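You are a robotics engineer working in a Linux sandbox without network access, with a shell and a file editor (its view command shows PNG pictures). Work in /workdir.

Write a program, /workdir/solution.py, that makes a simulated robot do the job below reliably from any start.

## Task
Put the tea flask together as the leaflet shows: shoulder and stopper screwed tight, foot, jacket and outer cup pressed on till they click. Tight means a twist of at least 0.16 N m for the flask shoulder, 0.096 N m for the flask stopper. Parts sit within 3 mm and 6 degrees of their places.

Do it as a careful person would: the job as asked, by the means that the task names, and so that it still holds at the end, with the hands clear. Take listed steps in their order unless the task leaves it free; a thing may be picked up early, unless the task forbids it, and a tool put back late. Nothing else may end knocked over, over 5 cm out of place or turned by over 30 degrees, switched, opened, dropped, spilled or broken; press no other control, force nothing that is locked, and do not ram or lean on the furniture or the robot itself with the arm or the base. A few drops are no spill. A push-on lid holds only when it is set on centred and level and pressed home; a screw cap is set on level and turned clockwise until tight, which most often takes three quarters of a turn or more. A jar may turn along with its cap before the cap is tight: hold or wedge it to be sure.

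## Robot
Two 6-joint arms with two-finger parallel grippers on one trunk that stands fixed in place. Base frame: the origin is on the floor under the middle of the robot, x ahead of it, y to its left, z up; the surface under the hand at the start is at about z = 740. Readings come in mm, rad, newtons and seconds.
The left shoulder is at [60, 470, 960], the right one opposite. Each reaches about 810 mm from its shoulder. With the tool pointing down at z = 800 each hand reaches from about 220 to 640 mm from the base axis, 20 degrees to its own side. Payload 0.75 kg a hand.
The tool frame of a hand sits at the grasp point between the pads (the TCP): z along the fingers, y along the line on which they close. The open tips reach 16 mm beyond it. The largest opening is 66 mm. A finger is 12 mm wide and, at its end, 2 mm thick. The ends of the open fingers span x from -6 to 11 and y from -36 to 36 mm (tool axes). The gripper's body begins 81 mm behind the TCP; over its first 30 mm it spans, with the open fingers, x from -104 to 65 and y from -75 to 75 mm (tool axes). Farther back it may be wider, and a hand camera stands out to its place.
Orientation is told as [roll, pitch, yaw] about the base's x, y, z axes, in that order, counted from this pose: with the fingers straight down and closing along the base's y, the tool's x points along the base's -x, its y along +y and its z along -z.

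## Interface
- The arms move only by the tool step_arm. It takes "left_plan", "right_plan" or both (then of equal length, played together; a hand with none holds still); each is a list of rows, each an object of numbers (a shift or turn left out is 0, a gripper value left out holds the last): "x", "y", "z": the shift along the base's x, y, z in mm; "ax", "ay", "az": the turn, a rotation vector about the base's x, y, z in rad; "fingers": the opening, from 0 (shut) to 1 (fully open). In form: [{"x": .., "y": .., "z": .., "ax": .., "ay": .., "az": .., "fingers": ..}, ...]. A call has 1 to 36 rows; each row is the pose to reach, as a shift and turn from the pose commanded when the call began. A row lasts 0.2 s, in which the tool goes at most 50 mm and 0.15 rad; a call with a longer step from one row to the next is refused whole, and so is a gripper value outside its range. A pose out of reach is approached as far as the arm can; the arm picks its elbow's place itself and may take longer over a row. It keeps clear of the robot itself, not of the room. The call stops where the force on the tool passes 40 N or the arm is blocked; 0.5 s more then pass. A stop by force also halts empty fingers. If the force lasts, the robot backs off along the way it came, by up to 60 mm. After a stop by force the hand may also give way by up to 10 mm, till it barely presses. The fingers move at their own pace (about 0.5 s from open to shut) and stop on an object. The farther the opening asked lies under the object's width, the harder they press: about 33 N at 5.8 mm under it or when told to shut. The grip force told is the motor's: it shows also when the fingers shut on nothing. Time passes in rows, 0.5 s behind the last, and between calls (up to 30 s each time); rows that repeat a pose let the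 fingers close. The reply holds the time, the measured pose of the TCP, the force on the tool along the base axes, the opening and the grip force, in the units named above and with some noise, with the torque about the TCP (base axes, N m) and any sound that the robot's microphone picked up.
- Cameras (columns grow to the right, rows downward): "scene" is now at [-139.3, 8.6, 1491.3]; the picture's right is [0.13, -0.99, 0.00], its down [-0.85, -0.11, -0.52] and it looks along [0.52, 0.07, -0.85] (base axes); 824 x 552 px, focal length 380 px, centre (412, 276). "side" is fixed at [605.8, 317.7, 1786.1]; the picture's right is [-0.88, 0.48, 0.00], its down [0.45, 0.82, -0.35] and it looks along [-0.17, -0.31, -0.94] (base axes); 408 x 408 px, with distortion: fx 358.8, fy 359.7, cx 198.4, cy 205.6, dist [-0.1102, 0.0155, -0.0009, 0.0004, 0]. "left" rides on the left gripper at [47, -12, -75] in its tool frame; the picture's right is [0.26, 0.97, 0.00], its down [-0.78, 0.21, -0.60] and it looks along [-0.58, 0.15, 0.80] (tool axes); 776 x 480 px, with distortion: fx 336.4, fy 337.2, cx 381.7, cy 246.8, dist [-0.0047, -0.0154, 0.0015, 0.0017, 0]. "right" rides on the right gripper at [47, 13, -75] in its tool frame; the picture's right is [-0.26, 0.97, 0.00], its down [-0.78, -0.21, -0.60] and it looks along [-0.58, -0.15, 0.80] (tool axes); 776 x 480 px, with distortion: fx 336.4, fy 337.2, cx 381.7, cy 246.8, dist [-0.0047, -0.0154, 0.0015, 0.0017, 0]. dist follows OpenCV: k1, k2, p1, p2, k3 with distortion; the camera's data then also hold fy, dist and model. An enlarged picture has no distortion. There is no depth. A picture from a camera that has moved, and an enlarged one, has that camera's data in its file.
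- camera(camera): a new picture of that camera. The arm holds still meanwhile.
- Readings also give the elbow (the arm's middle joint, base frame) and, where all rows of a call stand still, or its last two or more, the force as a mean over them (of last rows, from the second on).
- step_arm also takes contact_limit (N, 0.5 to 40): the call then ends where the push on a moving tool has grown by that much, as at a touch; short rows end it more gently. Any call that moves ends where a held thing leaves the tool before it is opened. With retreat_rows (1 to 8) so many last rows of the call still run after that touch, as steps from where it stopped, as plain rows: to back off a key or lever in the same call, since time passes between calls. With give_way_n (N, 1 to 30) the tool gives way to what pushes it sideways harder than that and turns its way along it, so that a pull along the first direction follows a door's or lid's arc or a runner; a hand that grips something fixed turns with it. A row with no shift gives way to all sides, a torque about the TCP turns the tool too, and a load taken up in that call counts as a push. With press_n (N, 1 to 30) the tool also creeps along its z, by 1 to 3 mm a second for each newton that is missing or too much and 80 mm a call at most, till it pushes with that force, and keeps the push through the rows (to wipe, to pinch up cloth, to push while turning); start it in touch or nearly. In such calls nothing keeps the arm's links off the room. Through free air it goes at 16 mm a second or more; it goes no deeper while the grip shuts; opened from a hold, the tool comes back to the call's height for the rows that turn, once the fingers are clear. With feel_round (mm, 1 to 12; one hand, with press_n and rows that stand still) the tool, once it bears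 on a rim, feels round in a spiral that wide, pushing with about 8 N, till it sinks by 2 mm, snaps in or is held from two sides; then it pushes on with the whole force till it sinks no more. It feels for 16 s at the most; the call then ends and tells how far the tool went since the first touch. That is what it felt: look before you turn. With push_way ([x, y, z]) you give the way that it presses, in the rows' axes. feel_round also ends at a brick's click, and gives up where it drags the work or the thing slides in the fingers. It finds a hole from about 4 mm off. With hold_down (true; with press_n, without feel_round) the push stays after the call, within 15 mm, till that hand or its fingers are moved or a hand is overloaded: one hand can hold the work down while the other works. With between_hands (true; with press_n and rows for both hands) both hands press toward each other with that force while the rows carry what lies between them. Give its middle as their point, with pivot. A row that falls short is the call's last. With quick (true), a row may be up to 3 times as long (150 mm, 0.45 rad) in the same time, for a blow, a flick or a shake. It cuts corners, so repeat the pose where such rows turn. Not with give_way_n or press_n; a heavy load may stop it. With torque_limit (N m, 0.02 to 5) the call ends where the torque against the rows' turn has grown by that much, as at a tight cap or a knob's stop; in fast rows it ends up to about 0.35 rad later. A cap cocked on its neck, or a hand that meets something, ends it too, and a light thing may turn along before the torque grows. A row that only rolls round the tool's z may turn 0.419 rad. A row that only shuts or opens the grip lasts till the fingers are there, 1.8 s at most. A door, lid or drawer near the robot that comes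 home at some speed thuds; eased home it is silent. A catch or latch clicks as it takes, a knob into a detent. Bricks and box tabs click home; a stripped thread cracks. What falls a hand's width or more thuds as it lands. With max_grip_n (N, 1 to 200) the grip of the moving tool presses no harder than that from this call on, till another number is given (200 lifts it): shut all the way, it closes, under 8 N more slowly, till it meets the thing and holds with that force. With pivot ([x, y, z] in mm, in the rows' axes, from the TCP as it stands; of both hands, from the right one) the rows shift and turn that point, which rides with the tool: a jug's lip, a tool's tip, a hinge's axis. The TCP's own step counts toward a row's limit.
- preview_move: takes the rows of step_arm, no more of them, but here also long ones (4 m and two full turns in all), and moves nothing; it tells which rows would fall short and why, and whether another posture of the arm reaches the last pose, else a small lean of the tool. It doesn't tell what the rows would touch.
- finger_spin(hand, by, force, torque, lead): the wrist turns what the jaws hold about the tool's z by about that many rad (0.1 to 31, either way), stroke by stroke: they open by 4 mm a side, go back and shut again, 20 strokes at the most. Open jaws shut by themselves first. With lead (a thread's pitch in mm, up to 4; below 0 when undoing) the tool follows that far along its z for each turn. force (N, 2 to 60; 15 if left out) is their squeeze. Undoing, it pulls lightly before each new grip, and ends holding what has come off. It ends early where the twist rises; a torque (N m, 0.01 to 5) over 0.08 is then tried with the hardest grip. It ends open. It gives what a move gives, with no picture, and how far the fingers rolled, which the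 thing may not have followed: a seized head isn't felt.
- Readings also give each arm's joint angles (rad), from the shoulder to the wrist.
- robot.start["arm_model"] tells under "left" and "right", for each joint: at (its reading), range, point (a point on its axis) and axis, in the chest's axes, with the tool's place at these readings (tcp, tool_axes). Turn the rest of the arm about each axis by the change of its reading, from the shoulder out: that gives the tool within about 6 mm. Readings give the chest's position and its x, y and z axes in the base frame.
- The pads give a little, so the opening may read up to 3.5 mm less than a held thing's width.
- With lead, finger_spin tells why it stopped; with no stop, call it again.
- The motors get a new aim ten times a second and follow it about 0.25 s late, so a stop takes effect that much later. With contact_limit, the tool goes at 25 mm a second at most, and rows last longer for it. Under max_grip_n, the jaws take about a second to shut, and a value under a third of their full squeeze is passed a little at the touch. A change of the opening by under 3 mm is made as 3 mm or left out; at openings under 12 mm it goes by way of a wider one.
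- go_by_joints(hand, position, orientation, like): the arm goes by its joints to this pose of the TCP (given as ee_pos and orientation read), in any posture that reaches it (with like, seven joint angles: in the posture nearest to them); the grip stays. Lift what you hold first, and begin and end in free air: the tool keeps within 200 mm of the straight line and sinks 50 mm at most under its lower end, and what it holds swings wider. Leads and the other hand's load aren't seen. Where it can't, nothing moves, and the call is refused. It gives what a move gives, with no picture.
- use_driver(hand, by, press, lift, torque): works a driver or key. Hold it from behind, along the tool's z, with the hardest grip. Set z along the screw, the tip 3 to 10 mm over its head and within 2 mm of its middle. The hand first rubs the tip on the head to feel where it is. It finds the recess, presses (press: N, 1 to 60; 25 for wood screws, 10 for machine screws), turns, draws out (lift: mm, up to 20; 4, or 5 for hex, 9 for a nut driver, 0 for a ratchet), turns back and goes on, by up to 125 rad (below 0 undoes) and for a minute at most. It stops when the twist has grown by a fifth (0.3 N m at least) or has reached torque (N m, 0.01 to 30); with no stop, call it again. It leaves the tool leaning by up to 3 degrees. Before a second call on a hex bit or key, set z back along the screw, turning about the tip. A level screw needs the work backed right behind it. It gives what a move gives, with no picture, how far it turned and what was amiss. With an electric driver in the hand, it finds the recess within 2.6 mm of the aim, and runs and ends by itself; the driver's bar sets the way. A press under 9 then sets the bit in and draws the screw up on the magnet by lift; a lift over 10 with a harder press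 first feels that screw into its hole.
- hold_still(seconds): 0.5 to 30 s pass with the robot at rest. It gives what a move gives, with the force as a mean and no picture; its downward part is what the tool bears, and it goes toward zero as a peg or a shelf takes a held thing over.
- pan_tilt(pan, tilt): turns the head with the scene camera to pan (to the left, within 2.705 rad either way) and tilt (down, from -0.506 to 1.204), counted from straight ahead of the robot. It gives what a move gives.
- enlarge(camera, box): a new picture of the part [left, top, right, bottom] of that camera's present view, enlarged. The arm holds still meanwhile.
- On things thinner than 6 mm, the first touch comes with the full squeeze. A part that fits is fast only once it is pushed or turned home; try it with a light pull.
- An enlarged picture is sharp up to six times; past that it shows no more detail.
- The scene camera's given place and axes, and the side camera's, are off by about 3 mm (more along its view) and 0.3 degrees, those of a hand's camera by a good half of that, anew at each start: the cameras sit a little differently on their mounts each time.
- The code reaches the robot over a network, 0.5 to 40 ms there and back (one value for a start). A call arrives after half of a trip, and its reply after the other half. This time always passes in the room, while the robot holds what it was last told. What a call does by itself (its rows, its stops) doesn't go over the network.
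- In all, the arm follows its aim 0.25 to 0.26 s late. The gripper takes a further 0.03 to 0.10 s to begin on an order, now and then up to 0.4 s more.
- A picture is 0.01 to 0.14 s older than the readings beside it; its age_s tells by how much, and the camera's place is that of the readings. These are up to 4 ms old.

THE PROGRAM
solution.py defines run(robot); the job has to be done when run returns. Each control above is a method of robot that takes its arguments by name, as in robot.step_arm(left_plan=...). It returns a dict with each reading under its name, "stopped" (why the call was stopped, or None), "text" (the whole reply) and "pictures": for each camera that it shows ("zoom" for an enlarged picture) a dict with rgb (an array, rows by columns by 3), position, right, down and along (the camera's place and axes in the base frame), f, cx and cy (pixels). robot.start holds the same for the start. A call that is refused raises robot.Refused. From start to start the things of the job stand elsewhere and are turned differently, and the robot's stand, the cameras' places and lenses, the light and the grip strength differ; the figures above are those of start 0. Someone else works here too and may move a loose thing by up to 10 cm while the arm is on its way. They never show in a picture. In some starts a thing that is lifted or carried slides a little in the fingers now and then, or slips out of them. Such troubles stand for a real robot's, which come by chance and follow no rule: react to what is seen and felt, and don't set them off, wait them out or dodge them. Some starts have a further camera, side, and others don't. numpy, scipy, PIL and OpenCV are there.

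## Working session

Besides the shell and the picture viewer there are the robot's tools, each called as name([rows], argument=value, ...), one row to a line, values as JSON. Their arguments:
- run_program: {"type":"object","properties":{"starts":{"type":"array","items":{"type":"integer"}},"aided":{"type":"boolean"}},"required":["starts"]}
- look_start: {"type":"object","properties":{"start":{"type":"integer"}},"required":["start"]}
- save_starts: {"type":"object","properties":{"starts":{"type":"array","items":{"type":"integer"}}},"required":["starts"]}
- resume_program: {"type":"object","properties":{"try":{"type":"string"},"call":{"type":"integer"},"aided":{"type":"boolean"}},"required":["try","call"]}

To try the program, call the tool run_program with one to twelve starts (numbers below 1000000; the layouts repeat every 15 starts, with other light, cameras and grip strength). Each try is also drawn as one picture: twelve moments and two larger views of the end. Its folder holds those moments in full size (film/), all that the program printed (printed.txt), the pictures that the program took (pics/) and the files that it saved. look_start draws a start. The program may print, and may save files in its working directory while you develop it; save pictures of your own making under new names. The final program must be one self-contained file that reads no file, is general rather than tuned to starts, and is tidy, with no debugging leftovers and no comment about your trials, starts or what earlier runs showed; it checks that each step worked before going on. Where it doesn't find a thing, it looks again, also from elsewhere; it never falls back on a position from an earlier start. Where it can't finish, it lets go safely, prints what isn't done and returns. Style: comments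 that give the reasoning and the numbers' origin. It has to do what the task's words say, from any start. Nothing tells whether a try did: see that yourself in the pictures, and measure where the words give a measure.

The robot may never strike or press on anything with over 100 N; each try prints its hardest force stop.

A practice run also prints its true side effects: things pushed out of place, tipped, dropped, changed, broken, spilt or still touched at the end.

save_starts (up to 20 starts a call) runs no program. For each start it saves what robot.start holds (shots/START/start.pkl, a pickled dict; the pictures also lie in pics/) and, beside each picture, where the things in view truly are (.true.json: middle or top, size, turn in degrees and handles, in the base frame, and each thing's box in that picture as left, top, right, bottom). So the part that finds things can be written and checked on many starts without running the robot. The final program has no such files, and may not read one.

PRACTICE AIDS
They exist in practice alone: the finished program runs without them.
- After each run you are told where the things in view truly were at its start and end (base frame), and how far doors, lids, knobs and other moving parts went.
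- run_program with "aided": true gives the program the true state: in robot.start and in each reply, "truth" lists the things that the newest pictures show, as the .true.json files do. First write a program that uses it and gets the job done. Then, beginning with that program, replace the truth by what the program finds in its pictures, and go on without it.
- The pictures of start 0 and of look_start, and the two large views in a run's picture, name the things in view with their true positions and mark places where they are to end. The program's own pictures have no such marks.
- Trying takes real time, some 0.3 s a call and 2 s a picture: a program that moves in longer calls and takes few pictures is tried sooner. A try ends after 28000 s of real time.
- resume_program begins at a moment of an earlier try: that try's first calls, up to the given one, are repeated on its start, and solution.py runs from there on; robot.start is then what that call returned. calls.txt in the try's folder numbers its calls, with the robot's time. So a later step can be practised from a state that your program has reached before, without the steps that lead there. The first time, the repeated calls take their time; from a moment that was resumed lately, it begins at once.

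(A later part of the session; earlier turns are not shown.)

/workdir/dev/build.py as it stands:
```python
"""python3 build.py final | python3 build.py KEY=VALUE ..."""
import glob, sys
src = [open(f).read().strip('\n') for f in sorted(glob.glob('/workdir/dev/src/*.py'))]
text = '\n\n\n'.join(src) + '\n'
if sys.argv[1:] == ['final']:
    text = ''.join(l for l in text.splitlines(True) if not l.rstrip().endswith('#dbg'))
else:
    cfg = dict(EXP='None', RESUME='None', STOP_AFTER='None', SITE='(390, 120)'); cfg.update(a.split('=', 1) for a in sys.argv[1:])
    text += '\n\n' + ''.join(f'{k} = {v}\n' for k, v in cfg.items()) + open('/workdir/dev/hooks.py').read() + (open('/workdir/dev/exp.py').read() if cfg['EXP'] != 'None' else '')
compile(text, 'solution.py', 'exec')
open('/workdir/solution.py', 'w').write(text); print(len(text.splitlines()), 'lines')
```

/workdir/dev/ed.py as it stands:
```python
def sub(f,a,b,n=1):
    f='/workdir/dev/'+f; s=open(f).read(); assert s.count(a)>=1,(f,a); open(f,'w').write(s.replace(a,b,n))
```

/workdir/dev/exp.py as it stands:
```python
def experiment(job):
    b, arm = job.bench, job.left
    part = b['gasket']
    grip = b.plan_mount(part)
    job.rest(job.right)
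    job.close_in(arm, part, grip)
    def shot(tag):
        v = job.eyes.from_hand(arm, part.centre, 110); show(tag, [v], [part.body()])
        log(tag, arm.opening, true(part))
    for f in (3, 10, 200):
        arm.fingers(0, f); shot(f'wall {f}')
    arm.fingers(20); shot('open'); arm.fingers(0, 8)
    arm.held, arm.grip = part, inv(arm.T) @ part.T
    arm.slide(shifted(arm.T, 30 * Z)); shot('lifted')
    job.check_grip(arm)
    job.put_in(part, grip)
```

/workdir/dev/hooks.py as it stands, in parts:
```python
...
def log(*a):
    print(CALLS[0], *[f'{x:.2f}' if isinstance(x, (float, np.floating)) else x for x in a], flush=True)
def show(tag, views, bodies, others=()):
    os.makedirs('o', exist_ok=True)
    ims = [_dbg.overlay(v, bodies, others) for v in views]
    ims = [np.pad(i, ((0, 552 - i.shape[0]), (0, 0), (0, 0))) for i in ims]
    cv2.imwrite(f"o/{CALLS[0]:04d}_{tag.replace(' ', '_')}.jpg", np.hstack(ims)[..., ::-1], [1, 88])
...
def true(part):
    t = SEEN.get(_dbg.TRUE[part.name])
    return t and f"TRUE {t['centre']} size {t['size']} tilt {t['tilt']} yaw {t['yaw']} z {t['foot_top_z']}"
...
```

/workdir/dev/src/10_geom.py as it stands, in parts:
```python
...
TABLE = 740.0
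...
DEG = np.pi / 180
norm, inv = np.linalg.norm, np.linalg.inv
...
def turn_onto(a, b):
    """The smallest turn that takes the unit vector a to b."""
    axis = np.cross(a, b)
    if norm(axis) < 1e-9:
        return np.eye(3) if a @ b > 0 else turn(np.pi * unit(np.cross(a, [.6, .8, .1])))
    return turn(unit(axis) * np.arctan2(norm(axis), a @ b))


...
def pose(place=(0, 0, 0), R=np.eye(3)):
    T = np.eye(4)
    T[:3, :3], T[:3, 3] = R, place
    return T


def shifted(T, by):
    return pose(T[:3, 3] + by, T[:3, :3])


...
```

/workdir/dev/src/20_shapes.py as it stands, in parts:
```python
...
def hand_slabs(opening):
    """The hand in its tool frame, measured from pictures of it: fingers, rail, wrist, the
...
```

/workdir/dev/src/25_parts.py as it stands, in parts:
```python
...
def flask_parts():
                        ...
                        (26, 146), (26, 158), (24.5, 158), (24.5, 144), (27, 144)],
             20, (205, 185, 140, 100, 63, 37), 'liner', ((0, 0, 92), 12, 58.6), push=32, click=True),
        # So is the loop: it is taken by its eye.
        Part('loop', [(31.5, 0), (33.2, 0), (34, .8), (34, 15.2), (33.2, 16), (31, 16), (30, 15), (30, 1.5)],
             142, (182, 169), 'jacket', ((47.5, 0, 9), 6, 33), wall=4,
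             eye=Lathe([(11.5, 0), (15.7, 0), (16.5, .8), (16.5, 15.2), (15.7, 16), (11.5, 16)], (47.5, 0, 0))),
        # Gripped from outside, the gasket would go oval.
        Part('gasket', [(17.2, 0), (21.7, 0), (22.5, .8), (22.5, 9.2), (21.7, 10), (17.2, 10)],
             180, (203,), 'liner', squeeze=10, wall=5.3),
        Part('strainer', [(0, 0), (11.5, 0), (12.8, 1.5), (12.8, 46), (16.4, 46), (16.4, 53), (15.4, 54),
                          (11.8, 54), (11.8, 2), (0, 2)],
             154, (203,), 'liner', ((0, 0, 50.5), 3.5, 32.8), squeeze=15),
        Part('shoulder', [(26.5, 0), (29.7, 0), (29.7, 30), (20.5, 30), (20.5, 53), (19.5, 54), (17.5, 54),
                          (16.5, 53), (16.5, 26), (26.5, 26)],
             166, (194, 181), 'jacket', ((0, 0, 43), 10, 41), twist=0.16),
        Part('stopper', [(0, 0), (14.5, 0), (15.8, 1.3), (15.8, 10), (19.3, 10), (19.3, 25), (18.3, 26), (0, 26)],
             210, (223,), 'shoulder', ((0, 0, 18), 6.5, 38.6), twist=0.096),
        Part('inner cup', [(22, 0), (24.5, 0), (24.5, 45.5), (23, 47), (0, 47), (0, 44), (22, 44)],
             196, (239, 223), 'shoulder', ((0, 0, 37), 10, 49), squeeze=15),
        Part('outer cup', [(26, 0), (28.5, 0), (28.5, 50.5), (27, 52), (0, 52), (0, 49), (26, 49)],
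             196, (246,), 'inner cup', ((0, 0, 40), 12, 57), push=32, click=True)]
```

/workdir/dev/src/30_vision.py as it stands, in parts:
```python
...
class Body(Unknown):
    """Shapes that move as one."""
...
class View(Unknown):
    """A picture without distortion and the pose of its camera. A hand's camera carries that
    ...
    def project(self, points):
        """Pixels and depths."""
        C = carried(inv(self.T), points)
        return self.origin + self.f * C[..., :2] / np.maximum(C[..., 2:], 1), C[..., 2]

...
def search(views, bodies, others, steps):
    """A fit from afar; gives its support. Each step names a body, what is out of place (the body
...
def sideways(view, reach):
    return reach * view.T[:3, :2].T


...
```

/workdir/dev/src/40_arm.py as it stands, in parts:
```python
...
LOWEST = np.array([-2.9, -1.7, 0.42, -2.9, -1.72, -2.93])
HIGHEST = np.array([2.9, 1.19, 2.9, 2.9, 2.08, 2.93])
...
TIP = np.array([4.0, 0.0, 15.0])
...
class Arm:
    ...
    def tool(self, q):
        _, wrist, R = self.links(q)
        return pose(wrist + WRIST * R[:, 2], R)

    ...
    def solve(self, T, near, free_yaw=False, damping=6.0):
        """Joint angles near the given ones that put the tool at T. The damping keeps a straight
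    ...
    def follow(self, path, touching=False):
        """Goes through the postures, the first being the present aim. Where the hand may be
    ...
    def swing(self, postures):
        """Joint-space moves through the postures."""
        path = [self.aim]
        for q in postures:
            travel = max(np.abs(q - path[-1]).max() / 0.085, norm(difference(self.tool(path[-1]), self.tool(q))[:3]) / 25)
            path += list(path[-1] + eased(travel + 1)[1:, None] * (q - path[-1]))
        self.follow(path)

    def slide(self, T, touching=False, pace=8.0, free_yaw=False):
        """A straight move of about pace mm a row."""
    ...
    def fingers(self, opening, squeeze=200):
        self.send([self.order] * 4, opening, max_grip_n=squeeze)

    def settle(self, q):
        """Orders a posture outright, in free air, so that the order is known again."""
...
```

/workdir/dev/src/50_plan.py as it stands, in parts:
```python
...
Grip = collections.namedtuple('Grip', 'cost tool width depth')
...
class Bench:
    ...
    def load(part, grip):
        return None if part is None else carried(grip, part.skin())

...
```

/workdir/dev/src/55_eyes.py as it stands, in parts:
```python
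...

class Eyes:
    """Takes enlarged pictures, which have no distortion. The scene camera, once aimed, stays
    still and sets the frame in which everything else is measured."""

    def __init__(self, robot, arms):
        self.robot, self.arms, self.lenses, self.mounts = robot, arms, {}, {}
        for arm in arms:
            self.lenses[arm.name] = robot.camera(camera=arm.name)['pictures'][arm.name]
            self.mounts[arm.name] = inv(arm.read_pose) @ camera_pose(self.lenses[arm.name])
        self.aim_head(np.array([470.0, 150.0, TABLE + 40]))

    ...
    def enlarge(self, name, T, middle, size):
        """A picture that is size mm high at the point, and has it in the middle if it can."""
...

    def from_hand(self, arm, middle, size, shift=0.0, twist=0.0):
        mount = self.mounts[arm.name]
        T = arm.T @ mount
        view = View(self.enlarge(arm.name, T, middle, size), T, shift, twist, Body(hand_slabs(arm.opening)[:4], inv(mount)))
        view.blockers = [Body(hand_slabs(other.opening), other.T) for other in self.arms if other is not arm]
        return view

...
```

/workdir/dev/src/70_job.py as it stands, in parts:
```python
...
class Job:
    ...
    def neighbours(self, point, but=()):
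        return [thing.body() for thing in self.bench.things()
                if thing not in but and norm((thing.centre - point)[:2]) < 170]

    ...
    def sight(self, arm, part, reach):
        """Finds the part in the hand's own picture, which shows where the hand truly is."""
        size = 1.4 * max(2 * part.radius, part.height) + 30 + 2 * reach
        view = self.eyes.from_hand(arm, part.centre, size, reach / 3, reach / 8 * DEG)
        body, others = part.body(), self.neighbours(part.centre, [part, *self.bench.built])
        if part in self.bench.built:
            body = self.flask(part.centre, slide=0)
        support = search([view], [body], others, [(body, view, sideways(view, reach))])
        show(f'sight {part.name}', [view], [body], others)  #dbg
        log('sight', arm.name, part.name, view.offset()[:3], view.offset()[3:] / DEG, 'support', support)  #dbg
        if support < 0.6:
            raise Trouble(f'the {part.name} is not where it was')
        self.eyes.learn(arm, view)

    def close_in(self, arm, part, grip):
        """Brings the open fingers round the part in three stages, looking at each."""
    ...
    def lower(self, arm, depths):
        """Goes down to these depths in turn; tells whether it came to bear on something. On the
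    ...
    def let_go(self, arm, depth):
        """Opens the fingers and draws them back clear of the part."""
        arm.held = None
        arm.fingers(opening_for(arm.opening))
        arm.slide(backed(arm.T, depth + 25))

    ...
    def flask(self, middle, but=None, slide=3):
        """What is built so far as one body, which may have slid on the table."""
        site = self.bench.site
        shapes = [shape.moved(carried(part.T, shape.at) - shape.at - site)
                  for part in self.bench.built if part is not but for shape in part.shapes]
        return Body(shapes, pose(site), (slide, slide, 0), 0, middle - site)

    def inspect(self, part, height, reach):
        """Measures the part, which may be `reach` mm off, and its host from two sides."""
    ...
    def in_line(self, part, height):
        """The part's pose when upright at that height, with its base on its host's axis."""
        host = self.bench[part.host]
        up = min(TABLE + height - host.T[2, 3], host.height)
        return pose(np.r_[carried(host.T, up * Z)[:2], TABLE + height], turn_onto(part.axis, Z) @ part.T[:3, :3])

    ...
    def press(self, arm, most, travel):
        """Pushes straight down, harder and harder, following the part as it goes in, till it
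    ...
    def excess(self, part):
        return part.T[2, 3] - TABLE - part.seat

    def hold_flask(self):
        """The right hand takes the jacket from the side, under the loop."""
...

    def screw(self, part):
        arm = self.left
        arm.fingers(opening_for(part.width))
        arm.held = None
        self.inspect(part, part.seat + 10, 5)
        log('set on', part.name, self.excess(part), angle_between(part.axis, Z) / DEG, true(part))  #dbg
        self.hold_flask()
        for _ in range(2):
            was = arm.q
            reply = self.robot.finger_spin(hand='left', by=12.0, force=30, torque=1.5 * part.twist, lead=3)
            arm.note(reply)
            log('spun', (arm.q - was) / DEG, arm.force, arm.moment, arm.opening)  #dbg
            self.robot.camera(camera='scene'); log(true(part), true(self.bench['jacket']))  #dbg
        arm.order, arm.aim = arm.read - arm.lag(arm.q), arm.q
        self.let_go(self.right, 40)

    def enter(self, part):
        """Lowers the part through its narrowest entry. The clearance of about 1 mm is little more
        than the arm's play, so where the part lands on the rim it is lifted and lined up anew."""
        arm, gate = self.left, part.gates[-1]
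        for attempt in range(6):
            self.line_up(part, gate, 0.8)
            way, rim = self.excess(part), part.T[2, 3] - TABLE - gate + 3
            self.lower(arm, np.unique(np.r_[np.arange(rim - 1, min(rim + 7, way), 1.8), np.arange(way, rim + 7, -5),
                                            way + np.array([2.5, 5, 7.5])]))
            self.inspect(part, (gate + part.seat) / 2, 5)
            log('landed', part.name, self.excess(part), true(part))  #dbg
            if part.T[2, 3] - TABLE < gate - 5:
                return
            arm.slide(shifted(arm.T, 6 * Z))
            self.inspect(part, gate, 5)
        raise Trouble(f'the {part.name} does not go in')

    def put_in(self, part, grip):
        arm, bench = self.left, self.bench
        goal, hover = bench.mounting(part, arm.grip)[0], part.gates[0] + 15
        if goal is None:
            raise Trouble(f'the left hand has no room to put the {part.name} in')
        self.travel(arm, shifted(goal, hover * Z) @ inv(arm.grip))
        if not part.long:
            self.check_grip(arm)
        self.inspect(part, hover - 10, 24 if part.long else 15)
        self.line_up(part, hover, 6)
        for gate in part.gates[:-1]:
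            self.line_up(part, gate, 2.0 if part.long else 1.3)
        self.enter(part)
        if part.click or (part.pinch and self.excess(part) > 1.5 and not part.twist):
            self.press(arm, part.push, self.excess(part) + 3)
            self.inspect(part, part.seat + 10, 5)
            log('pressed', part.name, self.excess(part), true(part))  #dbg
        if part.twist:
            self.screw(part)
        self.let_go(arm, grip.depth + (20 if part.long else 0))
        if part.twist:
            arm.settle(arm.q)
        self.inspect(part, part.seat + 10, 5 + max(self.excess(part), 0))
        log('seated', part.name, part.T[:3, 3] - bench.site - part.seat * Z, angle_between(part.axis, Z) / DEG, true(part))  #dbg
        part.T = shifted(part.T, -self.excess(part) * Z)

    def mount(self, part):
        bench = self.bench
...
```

View /workdir/pics/a.png

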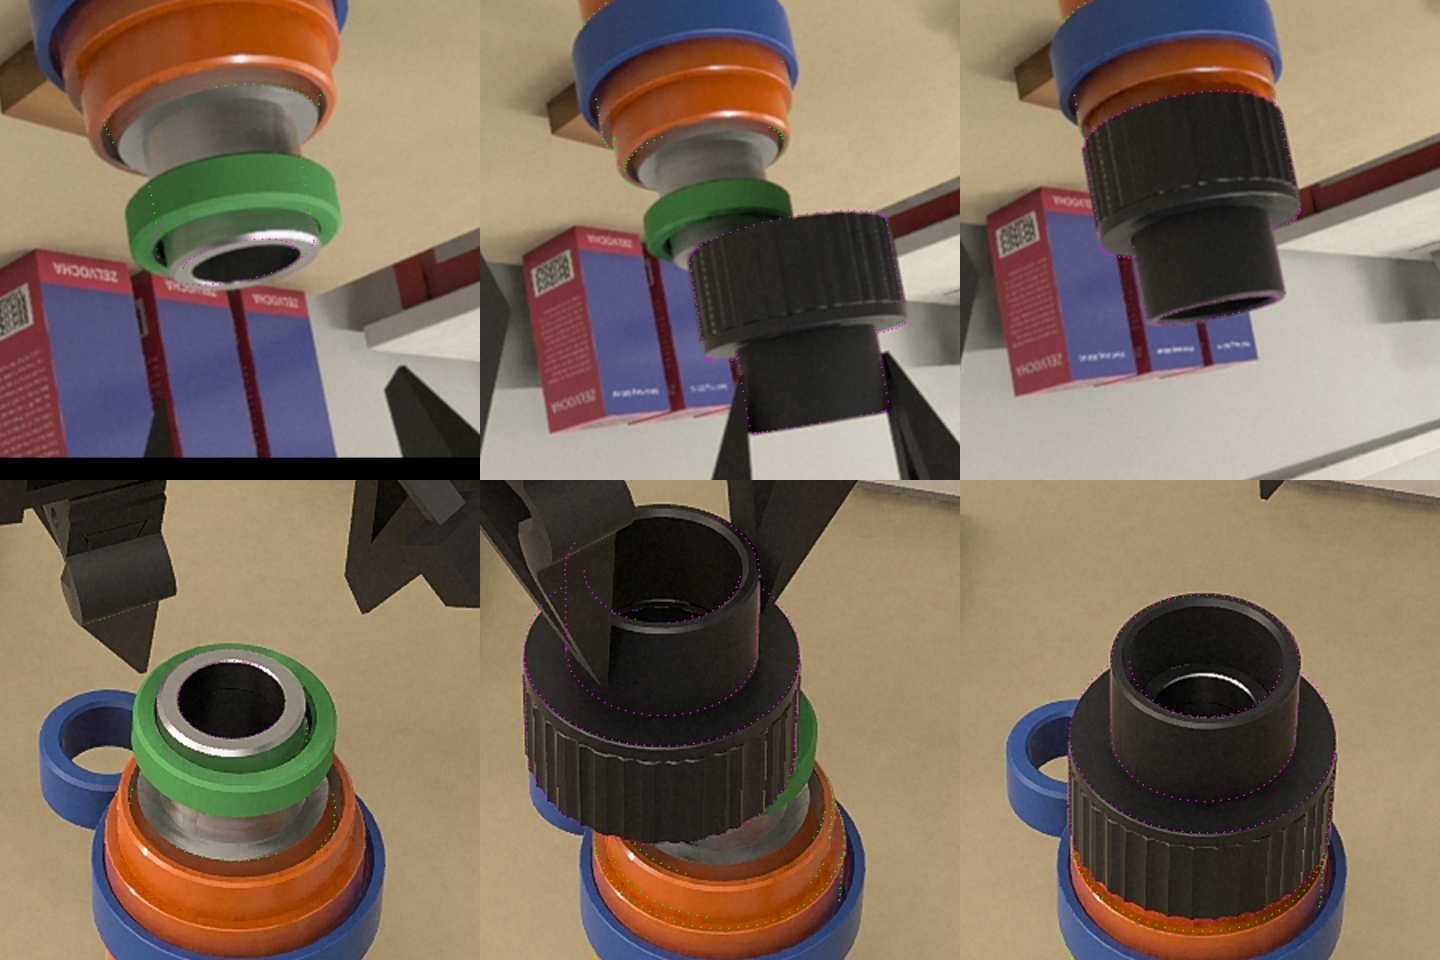

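```bash
cd /workdir/dev && python3 - <<'E'
from ed import sub
s=open('src/70_job.py').read()
s=s.replace('''        body, others = part.body(), self.neighbours(part.centre, [part, *self.bench.built])
        if part in self.bench.built:
            body = self.flask(part.centre, slide=0)
        support = search([view], [body], others, [(body, view, sideways(view, reach))])
        show(f'sight {part.name}', [view], [body], others)  #dbg
''','''        bodies, others = [part.body()], self.neighbours(part.centre, [part, *self.bench.built])
        if self.bench.built:
            on_flask = norm((part.centre - self.bench.site)[:2]) < 20 and part is not self.bench.built[0]
            (bodies if on_flask else others).append(self.flask(part.centre, but=part, slide=0))
        support = search([view], bodies, others, [(bodies[-1], view, sideways(view, reach))])
        show(f'sight {part.name}', [view], bodies, others)  #dbg
''')
a=s.index('    def screw(self'); b=s.index('    def enter(self')
s=s[:a]+'''    def push_down(self, part):
        """Pushes a ring home with a fingertip on either side of what it goes over."""
        arm, top = self.left, self.excess(part) + part.seat + part.height + 4
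        R = turn_onto(arm.T[:3, 2], -Z) @ arm.T[:3, :3]
        T = pose(self.in_line(part, top)[:3, 3] - R @ TIP, R)
        opening = 2 * part.radius - 1.6 * part.wall
        self.close_in(arm, part, Grip(0, inv(part.T) @ T, opening - 18, -20))
        way = self.excess(part) + 4
        self.lower(arm, np.arange(2, way + 3, 2.5))
        self.press(arm, part.push, arm.T[2, 3] - T[2, 3] + way + 3)
        arm.slide(shifted(T, 15 * Z))

    def screw(self, part):
        arm = self.left
        self.hold_flask()
        arm.held = None
        for stroke in range(6):
            while arm.aim[5] < HIGHEST[5] - 0.3:
                step = 0.25
                q = arm.solve(shifted(arm.tool(arm.aim), -3 * step / (2 * np.pi) * Z), arm.aim)
                q[5] += step
                try:
                    arm.follow([arm.aim, q], touching=True)
                except Trouble as trouble:
                    log(trouble)
                log('  turn', arm.q[5], (arm.read - arm.order)[5] / DEG, arm.T[:3, 3], arm.force, arm.moment[2], self.robot.hold_still(seconds=0.5)['right_moment'][2], true(part)[5:30], true(part)[-30:])  #dbg
                if abs(arm.moment[2]) > 0.45:
                    break
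            if abs(arm.moment[2]) > 0.45:
                break
            arm.fingers(part.width + 12)
            arm.swing([np.r_[arm.aim[:5], LOWEST[5] + 0.1]])
            arm.fingers(0)
        arm.fingers(part.width + 12)
        self.let_go(self.right, 40)

'''+s[b:]
s=s.replace('''        if part.twist:
            arm.settle(arm.q)
        self.inspect(part, part.seat + 10, 5 + max(self.excess(part), 0))
''','''        self.inspect(part, part.seat + 10, 5 + max(self.excess(part), 0))
        if not part.pinch and self.excess(part) > 1.5:
            self.push_down(part)
            self.inspect(part, part.seat + 10, 5 + max(self.excess(part), 0))
''')
open('src/70_job.py','w').write(s)
sub('src/25_parts.py',"squeeze=10, wall=5.3","squeeze=10, push=32, wall=5.3")
sub('src/25_parts.py',"166, (194, 181), 'jacket'","166, (194, 181), 'jacket'")
E
python3 build.py STOP_AFTER="'shoulder'" RESUME="'/workdir/runs/016_start0/ck_gasket.pkl'"
```

```text
1579 lines
```

resume_program(try="016_start0", call=408, aided=true)

```text
start 0: the program crashed; ended at 742 s after 42 calls; force stops 0; side effects: none; picture: runs/021_start0/film.png
truly, at the start (base frame, mm): flask boot middle [537.0, 70.0, 746.0], turned 22.0 degrees; liner cushion middle [631.0, 151.0, 752.0], turned -52.0 degrees; steel liner middle [375.0, 269.0, 764.0], turned -146.0 degrees; carry loop middle [457.0, -291.0, 748.0], turned 63.0 degrees; neck gasket middle [393.0, -18.0, 745.0], turned 147.0 degrees; tea strainer middle [522.0, -10.0, 767.0], turned -5.0 degrees; inner cup middle [449.0, -174.0, 764.0], turned 50.0 degrees; flask foot middle [537.0, 203.0, 755.0], turned -169.0 degrees; flask jacket middle [277.0, 268.0, 772.0], turned 101.0 degrees; flask shoulder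 middle [291.0, -50.0, 767.0], turned 9.0 degrees; flask stopper middle [609.0, -89.0, 753.0], turned -34.0 degrees; outer cup middle [377.0, 471.0, 766.0], turned -74.0 degrees; liner block middle [610.0, 290.0, 752.0], turned -90.0 degrees
truly, at the end (base frame, mm): flask boot middle [396.0, 114.0, 746.0], turned 16.0 degrees; liner cushion middle [397.0, 113.0, 772.0], turned -1.0 degrees; steel liner middle [396.0, 113.0, 855.0], turned 61.0 degrees; carry loop middle [282.0, 97.0, 748.0], turned -71.0 degrees; neck gasket middle [393.0, -18.0, 745.0], turned 147.0 degrees; tea strainer middle [522.0, -10.0, 767.0], turned -5.0 degrees; inner cup middle [449.0, -174.0, 764.0], turned 50.0 degrees; flask foot middle [396.0, 114.0, 759.0], turned -111.0 degrees; flask jacket middle [396.0, 114.0, 839.0], turned 132.0 degrees; flask shoulder middle [271.0, -57.0, 767.0], turned 11.0 degrees; flask stopper middle [609.0, -89.0, 753.0], turned -34.0 degrees; outer cup middle [377.0, 471.0, 766.0], turned -74.0 degrees; liner block middle [610.0, 290.0, 752.0], turned -90.0 degrees
408 ==== checkpoint gasket sim None real 573 cpu 1
414 sight left gasket [ 2.96 -1.57  0.94] [1.92 2.34 0.12] support 0.94
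414   miss 37.50 [ -3.26 -53.00  27.08] 3.90
420 sight left gasket [-0.27 -0.97 -0.61] [ 0.21 -0.32 -0.13] support 0.96
420   miss 37.50 [ -0.18 -41.94  30.19] 1.51
426 sight left gasket [-0.28  0.17 -0.10] [ 0.11 -0.31 -0.02] support 0.95
426   miss 37.50 [  0.84 -42.95  30.39] 1.48
432 sight left gasket [-0.01 -0.22  0.16] [ 0.00  0.11 -0.02] support 0.95
432   miss 37.50 [  0.24 -43.39  29.56] 1.35
438 sight left gasket [-0.18 -0.09 -0.13] [ 0.06 -0.08 -0.03] support 0.96
438   miss 37.50 [  0.81 -42.27  30.12] 1.47
444 sight left gasket [-0.04  0.26 -0.07] [-0.07 -0.06  0.02] support 0.95
444   miss 37.50 [  0.21 -42.67  30.10] 1.30
450 sight left gasket [ 0.11 -0.05 -0.16] [0.01 0.02 0.01] support 0.95
Traceback (most recent call last):
  File "solution.py", line 1508, in run
    job.mount(part)
    ~~~~~~~~~^^^^^^
  File "solution.py", line 1485, in mount
    self.take(self.left, part, grip)
    ~~~~~~~~~^^^^^^^^^^^^^^^^^^^^^^^
  File "solution.py", line 1203, in take
    self.close_in(arm, part, grip)
    ~~~~~~~~~~~~~^^^^^^^^^^^^^^^^^
  File "solution.py", line 1200, in close_in
    raise Trouble(f'the hand does not get round the {part.name}')
<run_path>.Trouble: the hand does not get round the gasket
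```

```bash
cd /workdir/dev && python3 - <<'E'
import pickle,numpy as np
for n in range(15):
    s=pickle.load(open(f'/workdir/shots/{n}/start.pkl','rb')); p=s['pictures']['scene']
    print(n,p['rgb'].shape[:2],p['f'],p['position'],p.get('dist'),s['pictures']['left']['rgb'].shape[:2],s['pictures']['left']['f'],s['chest position'])
E
python3 - <<'E'
from ed import sub
sub('src/55_eyes.py','''    def from_hand(self''','''    def overview(self):
        """The part of the table that the arms reach, in tiles enlarged 3.5 times and joined."""
        lens, zoom = self.lenses['scene'], 3.5
        frame = np.array(lens['rgb'].shape[1::-1])
        corners = View(lens).project(list(itertools.product(AREA[0], AREA[1], (TABLE, TABLE + 60))))[0]
        low, high = corners.min(0).clip(0), corners.max(0).clip(None, frame)
        centre, tile = zoom * ([lens['cx'], lens['cy']] - low), frame / zoom
        whole = np.zeros((*(zoom * (high - low)).astype(int)[::-1], 3), 'uint8')
        starts = [np.linspace(a, b - size, int((b - a) / (size - 6)) + 1) for a, b, size in zip(low, high, tile)]
        for start in itertools.product(*starts):
            box = np.r_[start, start + tile].round().astype(int).tolist()
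            piece = self.robot.enlarge(camera='scene', box=box)['pictures']['zoom']
            scale = zoom * lens['f'] / piece['f']
            place = np.c_[scale * np.eye(2), centre - 0.5 - scale * (np.array([piece['cx'], piece['cy']]) - 0.5)]
            cv2.warpAffine(piece['rgb'], place, whole.shape[1::-1], whole, borderMode=cv2.BORDER_TRANSPARENT)
        view = View(dict(lens, rgb=whole, f=zoom * lens['f'], cx=centre[0], cy=centre[1]))
        view.blockers = [Body(hand_slabs(arm.opening), arm.T) for arm in self.arms]
        return view

    def from_hand(self''')
sub('src/55_eyes.py','''

class Eyes:''','''
# The ranges of x and y in which things are looked for.
AREA = (200, 860), (-450, 760)


class Eyes:''')
E
cat > exp.py <<'E'
def experiment(job):
    v = job.eyes.overview(); job.robot.camera(camera='scene')
    v.image = None
    pickle.dump(dict(rgb=v.rgb, f=v.f, cx=v.origin[0] + .5, cy=v.origin[1] + .5, position=v.T[:3, 3], right=v.T[:3, 0], down=v.T[:3, 1], along=v.T[:3, 2], truth=SEEN), open('overview.pkl', 'wb'))
E
python3 build.py EXP=1
```

```text
0 (552, 824) 379.5 [-139.3    8.6 1491.3] None (480, 776) 336.4 [-0.1, 0.0, 959.8]
1 (552, 824) 393.8 [-134.2   22.6 1501.1] None (480, 776) 336.4 [-0.0, 0.2, 959.9]
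2 (552, 824) 358.8 [-138.    29.6 1499.4] None (480, 776) 336.4 [0.0, 0.1, 959.9]
3 (552, 824) 343.1 [-137.3    5.1 1493. ] None (480, 776) 336.4 [-0.0, -0.2, 960.1]
4 (552, 824) 360.7 [-135.8   25.1 1499.9] None (480, 776) 336.4 [0.1, -0.1, 960.1]
5 (552, 824) 428.2 [-128.1   22.9 1510.6] None (480, 776) 336.4 [0.1, 0.0, 959.8]
6 (552, 824) 386.8 [-128.1    5.6 1505.3] None (480, 776) 336.4 [0.0, 0.0, 960.0]
7 (552, 824) 388.0 [-1.2930e+02  1.5000e+00  1.5032e+03] None (480, 776) 336.4 [-0.1, -0.1, 960.0]
8 (552, 824) 402.3 [-130.8   33.8 1512.6] None (480, 776) 336.4 [0.0, 0.0, 960.1]
9 (552, 824) 310.2 [-131.8   -8.1 1500.2] None (480, 776) 336.4 [-0.0, -0.2, 960.0]
10 (552, 824) 373.7 [-135.3   22.9 1499.7] None (480, 776) 336.4 [0.1, -0.0, 960.0]
11 (552, 824) 345.1 [-125.9    7.7 1509.3] None (480, 776) 336.4 [-0.0, 0.0, 959.9]
12 (552, 824) 417.6 [-130.3    4.6 1501.9] None (480, 776) 336.4 [0.1, 0.1, 960.0]
13 (552, 824) 386.5 [-126.7    9.2 1508.2] None (480, 776) 336.4 [-0.0, -0.0, 960.0]
14 (552, 824) 382.5 [-139.3    4.3 1490.7] None (480, 776) 336.4 [0.1, -0.0, 960.1]
1605 lines
```

run_program(starts=[1,2,3,4,5,6,8,10], aided=true)

```text
start 1: the program ran to its end; ended at 11 s after 19 calls; force stops 0; side effects: none; picture: runs/022_start1/film.png
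truly, at the start (base frame, mm): flask boot middle [431.0, 326.0, 746.0], turned -146.0 degrees; liner cushion middle [536.0, 318.0, 752.0], turned 84.0 degrees; steel liner middle [442.0, 207.0, 764.0], turned -98.0 degrees; carry loop middle [319.0, -87.0, 748.0], turned 83.0 degrees; neck gasket middle [619.0, -286.0, 745.0], turned -13.0 degrees; tea strainer middle [513.0, -22.0, 767.0], turned 165.0 degrees; inner cup middle [582.0, 92.0, 764.0], turned 84.0 degrees; flask foot middle [314.0, 475.0, 755.0], turned 27.0 degrees; flask jacket middle [747.0, 315.0, 772.0], turned 88.0 degrees; flask shoulder middle [445.0, 82.0, 767.0], turned -46.0 degrees; flask stopper middle [494.0, -180.0, 753.0], turned 24.0 degrees; outer cup middle [567.0, 532.0, 766.0], turned -168.0 degrees; liner block middle [610.0, 340.0, 752.0], turned -90.0 degrees
truly, at the end (base frame, mm): flask boot middle [431.0, 326.0, 746.0], turned -146.0 degrees; liner cushion middle [536.0, 318.0, 752.0], turned 84.0 degrees; steel liner middle [442.0, 207.0, 764.0], turned -98.0 degrees; carry loop middle [319.0, -87.0, 748.0], turned 83.0 degrees; neck gasket middle [619.0, -286.0, 745.0], turned -13.0 degrees; tea strainer middle [513.0, -22.0, 767.0], turned 165.0 degrees; inner cup middle [582.0, 92.0, 764.0], turned 84.0 degrees; flask foot middle [314.0, 475.0, 755.0], turned 27.0 degrees; flask jacket middle [747.0, 315.0, 772.0], turned 88.0 degrees; flask shoulder middle [445.0, 82.0, 767.0], turned -46.0 degrees; flask stopper middle [494.0, -180.0, 753.0], turned 24.0 degrees; outer cup middle [567.0, 532.0, 766.0], turned -168.0 degrees
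11 calibrate [-0.65 -0.47  0.15] 0.96
12 calibrate [-0.45 -1.22  2.67] 1.01

start 2: the program ran to its end; ended at 12 s after 19 calls; force stops 0; side effects: none; picture: runs/022_start2/film.png
truly, at the start (base frame, mm): flask boot middle [542.0, 17.0, 746.0], turned -87.0 degrees; liner cushion middle [691.0, 231.0, 752.0], turned -152.0 degrees; steel liner middle [507.0, 330.0, 764.0], turned 6.0 degrees; carry loop middle [538.0, -223.0, 748.0], turned -89.0 degrees; neck gasket middle [359.0, 5.0, 745.0], turned -47.0 degrees; tea strainer middle [542.0, -91.0, 767.0], turned -10.0 degrees; inner cup middle [264.0, 64.0, 764.0], turned -18.0 degrees; flask foot middle [475.0, 110.0, 755.0], turned 80.0 degrees; flask jacket middle [449.0, 218.0, 772.0], turned 158.0 degrees; flask shoulder middle [451.0, -136.0, 767.0], turned 6.0 degrees; flask stopper middle [607.0, 191.0, 753.0], turned -126.0 degrees; outer cup middle [503.0, 505.0, 766.0], turned 26.0 degrees; flask leaflet middle [765.0, -167.0, 873.0], turned -94.0 degrees
truly, at the end (base frame, mm): flask boot middle [542.0, 17.0, 746.0], turned -87.0 degrees; liner cushion middle [691.0, 231.0, 752.0], turned -152.0 degrees; steel liner middle [507.0, 330.0, 764.0], turned 6.0 degrees; carry loop middle [538.0, -223.0, 748.0], turned -89.0 degrees; neck gasket middle [359.0, 5.0, 745.0], turned -47.0 degrees; tea strainer middle [542.0, -91.0, 767.0], turned -10.0 degrees; inner cup middle [264.0, 64.0, 764.0], turned -18.0 degrees; flask foot middle [475.0, 110.0, 755.0], turned 80.0 degrees; flask jacket middle [449.0, 218.0, 772.0], turned 158.0 degrees; flask shoulder middle [451.0, -136.0, 767.0], turned 6.0 degrees; flask stopper middle [607.0, 191.0, 753.0], turned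 -126.0 degrees; outer cup middle [503.0, 505.0, 766.0], turned 26.0 degrees
11 calibrate [-0.30  1.30  0.02] 1.01
12 calibrate [ 1.91 -1.29  0.97] 1.01

start 3: the program ran to its end; ended at 11 s after 19 calls; force stops 0; side effects: none; picture: runs/022_start3/film.png
truly, at the start (base frame, mm): flask boot middle [654.0, 194.0, 746.0], turned -8.0 degrees; liner cushion middle [519.0, 210.0, 752.0], turned 143.0 degrees; steel liner middle [269.0, 313.0, 764.0], turned 56.0 degrees; carry loop middle [512.0, -187.0, 748.0], turned 172.0 degrees; neck gasket middle [621.0, 302.0, 745.0], turned -148.0 degrees; tea strainer middle [551.0, 16.0, 767.0], turned 65.0 degrees; inner cup middle [407.0, -106.0, 764.0], turned -96.0 degrees; flask foot middle [300.0, 509.0, 755.0], turned 32.0 degrees; flask jacket middle [352.0, 389.0, 772.0], turned 95.0 degrees; flask shoulder middle [344.0, 65.0, 767.0], turned 104.0 degrees; flask stopper middle [620.0, -29.0, 753.0], turned 54.0 degrees; outer cup middle [427.0, 263.0, 766.0], turned -92.0 degrees; liner block middle [610.0, 390.0, 752.0], turned -90.0 degrees
truly, at the end (base frame, mm): flask boot middle [654.0, 194.0, 746.0], turned -8.0 degrees; liner cushion middle [519.0, 210.0, 752.0], turned 143.0 degrees; steel liner middle [269.0, 313.0, 764.0], turned 56.0 degrees; carry loop middle [512.0, -187.0, 748.0], turned 172.0 degrees; neck gasket middle [621.0, 302.0, 745.0], turned -148.0 degrees; tea strainer middle [551.0, 16.0, 767.0], turned 65.0 degrees; inner cup middle [407.0, -106.0, 764.0], turned -96.0 degrees; flask foot middle [300.0, 509.0, 755.0], turned 32.0 degrees; flask jacket middle [352.0, 389.0, 772.0], turned 95.0 degrees; flask shoulder middle [344.0, 65.0, 767.0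], turned 104.0 degrees; flask stopper middle [620.0, -29.0, 753.0], turned 54.0 degrees; outer cup middle [427.0, 263.0, 766.0], turned -92.0 degrees
11 calibrate [-2.70 -0.48  1.86] 0.99
12 calibrate [ 0.99 -0.08  1.77] 1.01

start 4: the program ran to its end; ended at 11 s after 19 calls; force stops 0; side effects: none; picture: runs/022_start4/film.png
truly, at the start (base frame, mm): flask boot middle [354.0, 171.0, 746.0], turned 64.0 degrees; liner cushion middle [458.0, 477.0, 752.0], turned 122.0 degrees; steel liner middle [396.0, 104.0, 764.0], turned 137.0 degrees; carry loop middle [601.0, -45.0, 748.0], turned -139.0 degrees; neck gasket middle [653.0, 224.0, 745.0], turned 156.0 degrees; tea strainer middle [365.0, -90.0, 767.0], turned -9.0 degrees; inner cup middle [489.0, -266.0, 764.0], turned 36.0 degrees; flask foot middle [518.0, 264.0, 755.0], turned 94.0 degrees; flask jacket middle [316.0, 329.0, 772.0], turned 91.0 degrees; flask shoulder middle [561.0, 121.0, 767.0], turned 22.0 degrees; flask stopper middle [275.0, -102.0, 753.0], turned 138.0 degrees; outer cup middle [756.0, 385.0, 766.0], turned -4.0 degrees; liner block middle [610.0, 340.0, 752.0], turned -90.0 degrees
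truly, at the end (base frame, mm): flask boot middle [354.0, 171.0, 746.0], turned 64.0 degrees; liner cushion middle [458.0, 477.0, 752.0], turned 122.0 degrees; steel liner middle [396.0, 104.0, 764.0], turned 137.0 degrees; carry loop middle [601.0, -45.0, 748.0], turned -139.0 degrees; neck gasket middle [653.0, 224.0, 745.0], turned 156.0 degrees; tea strainer middle [365.0, -90.0, 767.0], turned -9.0 degrees; inner cup middle [489.0, -266.0, 764.0], turned 36.0 degrees; flask foot middle [518.0, 264.0, 755.0], turned 94.0 degrees; flask jacket middle [316.0, 329.0, 772.0], turned 91.0 degrees; flask shoulder middle [561.0, 121.0, 767.0], turned 22.0 degrees; flask stopper middle [275.0, -102.0, 753.0], turned 138.0 degrees; outer cup middle [756.0, 385.0, 766.0], turned -4.0 degrees
11 calibrate [-1.94  0.35 -1.09] 1.00
12 calibrate [0.00 0.72 3.48] 1.01

start 5: the program ran to its end; ended at 11 s after 22 calls; force stops 0; side effects: none; picture: runs/022_start5/film.png
truly, at the start (base frame, mm): flask boot middle [657.0, 200.0, 746.0], turned 126.0 degrees; liner cushion middle [458.0, 180.0, 752.0], turned -11.0 degrees; steel liner middle [603.0, 309.0, 764.0], turned -95.0 degrees; carry loop middle [562.0, 64.0, 748.0], turned 62.0 degrees; neck gasket middle [539.0, -143.0, 745.0], turned -57.0 degrees; tea strainer middle [566.0, 180.0, 767.0], turned -178.0 degrees; inner cup middle [424.0, -81.0, 764.0], turned -59.0 degrees; flask foot middle [384.0, 354.0, 755.0], turned 3.0 degrees; flask jacket middle [389.0, 643.0, 772.0], turned 140.0 degrees; flask shoulder middle [389.0, 94.0, 767.0], turned 142.0 degrees; flask stopper middle [675.0, 69.0, 753.0], turned 153.0 degrees; outer cup middle [297.0, 507.0, 766.0], turned 18.0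 degrees
truly, at the end (base frame, mm): flask boot middle [657.0, 200.0, 746.0], turned 126.0 degrees; liner cushion middle [458.0, 180.0, 752.0], turned -11.0 degrees; steel liner middle [603.0, 309.0, 764.0], turned -95.0 degrees; carry loop middle [562.0, 64.0, 748.0], turned 62.0 degrees; neck gasket middle [539.0, -143.0, 745.0], turned -57.0 degrees; tea strainer middle [566.0, 180.0, 767.0], turned -178.0 degrees; inner cup middle [424.0, -81.0, 764.0], turned -59.0 degrees; flask foot middle [384.0, 354.0, 755.0], turned 3.0 degrees; flask jacket middle [389.0, 643.0, 772.0], turned 140.0 degrees; flask shoulder middle [389.0, 94.0, 767.0], turned 142.0 degrees; flask stopper middle [675.0, 69.0, 753.0], turned 153.0 degrees; outer cup middle [297.0, 507.0, 766.0], turned 18.0 degrees
11 calibrate [-0.75 -1.12  0.01] 0.98
12 calibrate [ 0.66 -0.08  1.88] 1.01

start 6: the program ran to its end; ended at 12 s after 22 calls; force stops 0; side effects: none; picture: runs/022_start6/film.png
truly, at the start (base frame, mm): flask boot middle [514.0, 187.0, 746.0], turned -145.0 degrees; liner cushion middle [349.0, 252.0, 752.0], turned -89.0 degrees; steel liner middle [671.0, 197.0, 764.0], turned -104.0 degrees; carry loop middle [305.0, 26.0, 748.0], turned -95.0 degrees; neck gasket middle [449.0, 41.0, 745.0], turned -153.0 degrees; tea strainer middle [506.0, -122.0, 767.0], turned 14.0 degrees; inner cup middle [538.0, -22.0, 764.0], turned 52.0 degrees; flask foot middle [718.0, 329.0, 755.0], turned -145.0 degrees; flask jacket middle [484.0, 449.0, 772.0], turned -10.0 degrees; flask shoulder middle [363.0, -233.0, 767.0], turned -116.0 degrees; flask stopper middle [633.0, 121.0, 753.0], turned 0.0 degrees; outer cup middle [372.0, 136.0,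 766.0], turned -133.0 degrees; flask leaflet middle [733.0, -135.0, 873.0], turned -91.0 degrees
truly, at the end (base frame, mm): flask boot middle [514.0, 187.0, 746.0], turned -145.0 degrees; liner cushion middle [349.0, 252.0, 752.0], turned -89.0 degrees; steel liner middle [671.0, 197.0, 764.0], turned -104.0 degrees; carry loop middle [305.0, 26.0, 748.0], turned -95.0 degrees; neck gasket middle [449.0, 41.0, 745.0], turned -153.0 degrees; tea strainer middle [506.0, -122.0, 767.0], turned 14.0 degrees; inner cup middle [538.0, -22.0, 764.0], turned 52.0 degrees; flask foot middle [718.0, 329.0, 755.0], turned -145.0 degrees; flask jacket middle [484.0, 449.0, 772.0], turned -10.0 degrees; flask shoulder middle [363.0, -233.0, 767.0], turned -116.0 degrees; flask stopper middle [633.0, 121.0, 753.0], turned 0.0 degrees; outer cup middle [372.0, 136.0, 766.0], turned -133.0 degrees
11 calibrate [-4.46 -2.38  1.14] 1.01
12 calibrate [-2.41 -1.52  4.96] 1.01

start 8: the program ran to its end; ended at 11 s after 19 calls; force stops 0; side effects: none; picture: runs/022_start8/film.png
truly, at the start (base frame, mm): flask boot middle [562.0, 227.0, 746.0], turned 114.0 degrees; liner cushion middle [513.0, 642.0, 752.0], turned -8.0 degrees; steel liner middle [477.0, 497.0, 764.0], turned -123.0 degrees; carry loop middle [499.0, -112.0, 748.0], turned -117.0 degrees; neck gasket middle [431.0, 285.0, 745.0], turned 0.0 degrees; tea strainer middle [426.0, 153.0, 767.0], turned -14.0 degrees; inner cup middle [364.0, 178.0, 764.0], turned -84.0 degrees; flask foot middle [693.0, 362.0, 755.0], turned 92.0 degrees; flask jacket middle [729.0, 545.0, 772.0], turned 120.0 degrees; flask shoulder middle [502.0, 28.0, 767.0], turned -90.0 degrees; flask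 stopper middle [481.0, 367.0, 753.0], turned -65.0 degrees; outer cup middle [570.0, 347.0, 766.0], turned -140.0 degrees; liner block middle [610.0, 440.0, 752.0], turned -90.0 degrees
truly, at the end (base frame, mm): flask boot middle [562.0, 227.0, 746.0], turned 114.0 degrees; liner cushion middle [513.0, 642.0, 752.0], turned -8.0 degrees; steel liner middle [477.0, 497.0, 764.0], turned -123.0 degrees; carry loop middle [499.0, -112.0, 748.0], turned -117.0 degrees; neck gasket middle [431.0, 285.0, 745.0], turned 0.0 degrees; tea strainer middle [426.0, 153.0, 767.0], turned -14.0 degrees; inner cup middle [364.0, 178.0, 764.0], turned -84.0 degrees; flask foot middle [693.0, 362.0, 755.0], turned 92.0 degrees; flask jacket middle [729.0, 545.0, 772.0], turned 120.0 degrees; flask shoulder middle [502.0, 28.0, 767.0], turned -90.0 degrees; flask stopper middle [481.0, 367.0, 753.0], turned -65.0 degrees; outer cup middle [570.0, 347.0, 766.0], turned -140.0 degrees; liner block middle [610.0, 440.0, 752.0], turned -90.0 degrees
11 calibrate [ 1.16 -0.51 -0.04] 1.00
12 calibrate [ 1.30 -2.20  0.43] 1.01

start 10: the program ran to its end; ended at 12 s after 19 calls; force stops 0; side effects: none; picture: runs/022_start10/film.png
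truly, at the start (base frame, mm): flask boot middle [440.0, 186.0, 746.0], turned -119.0 degrees; liner cushion middle [516.0, 545.0, 752.0], turned -125.0 degrees; steel liner middle [464.0, 382.0, 764.0], turned -98.0 degrees; carry loop middle [634.0, 148.0, 748.0], turned 25.0 degrees; neck gasket middle [425.0, -106.0, 745.0], turned 76.0 degrees; tea strainer middle [555.0, 328.0, 767.0], turned 129.0 degrees; inner cup middle [463.0, -28.0, 764.0], turned -130.0 degrees; flask foot middle [402.0, 492.0, 755.0], turned -123.0 degrees; flask jacket middle [745.0, 434.0, 772.0], turned 89.0 degrees; flask shoulder middle [632.0, -189.0, 767.0], turned -47.0 degrees; flask stopper middle [605.0, -2.0, 753.0], turned -168.0 degrees; outer cup middle [397.0, 646.0, 766.0], turned 69.0 degrees
truly, at the end (base frame, mm): flask boot middle [440.0, 186.0, 746.0], turned -119.0 degrees; liner cushion middle [516.0, 545.0, 752.0], turned -125.0 degrees; steel liner middle [464.0, 382.0, 764.0], turned -98.0 degrees; carry loop middle [634.0, 148.0, 748.0], turned 25.0 degrees; neck gasket middle [425.0, -106.0, 745.0], turned 76.0 degrees; tea strainer middle [555.0, 328.0, 767.0], turned 129.0 degrees; inner cup middle [463.0, -28.0, 764.0], turned -130.0 degrees; flask foot middle [402.0, 492.0, 755.0], turned -123.0 degrees; flask jacket middle [745.0, 434.0, 772.0], turned 89.0 degrees; flask shoulder middle [632.0, -189.0, 767.0], turned -47.0 degrees; flask stopper middle [605.0, -2.0, 753.0], turned -168.0 degrees; outer cup middle [397.0, 646.0, 766.0], turned 69.0 degrees; liner block middle [610.0, 440.0, 752.0], turned -90.0 degrees
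11 calibrate [-1.62 -1.38  0.17] 1.00
12 calibrate [ 0.02 -1.75  1.21] 1.01
```

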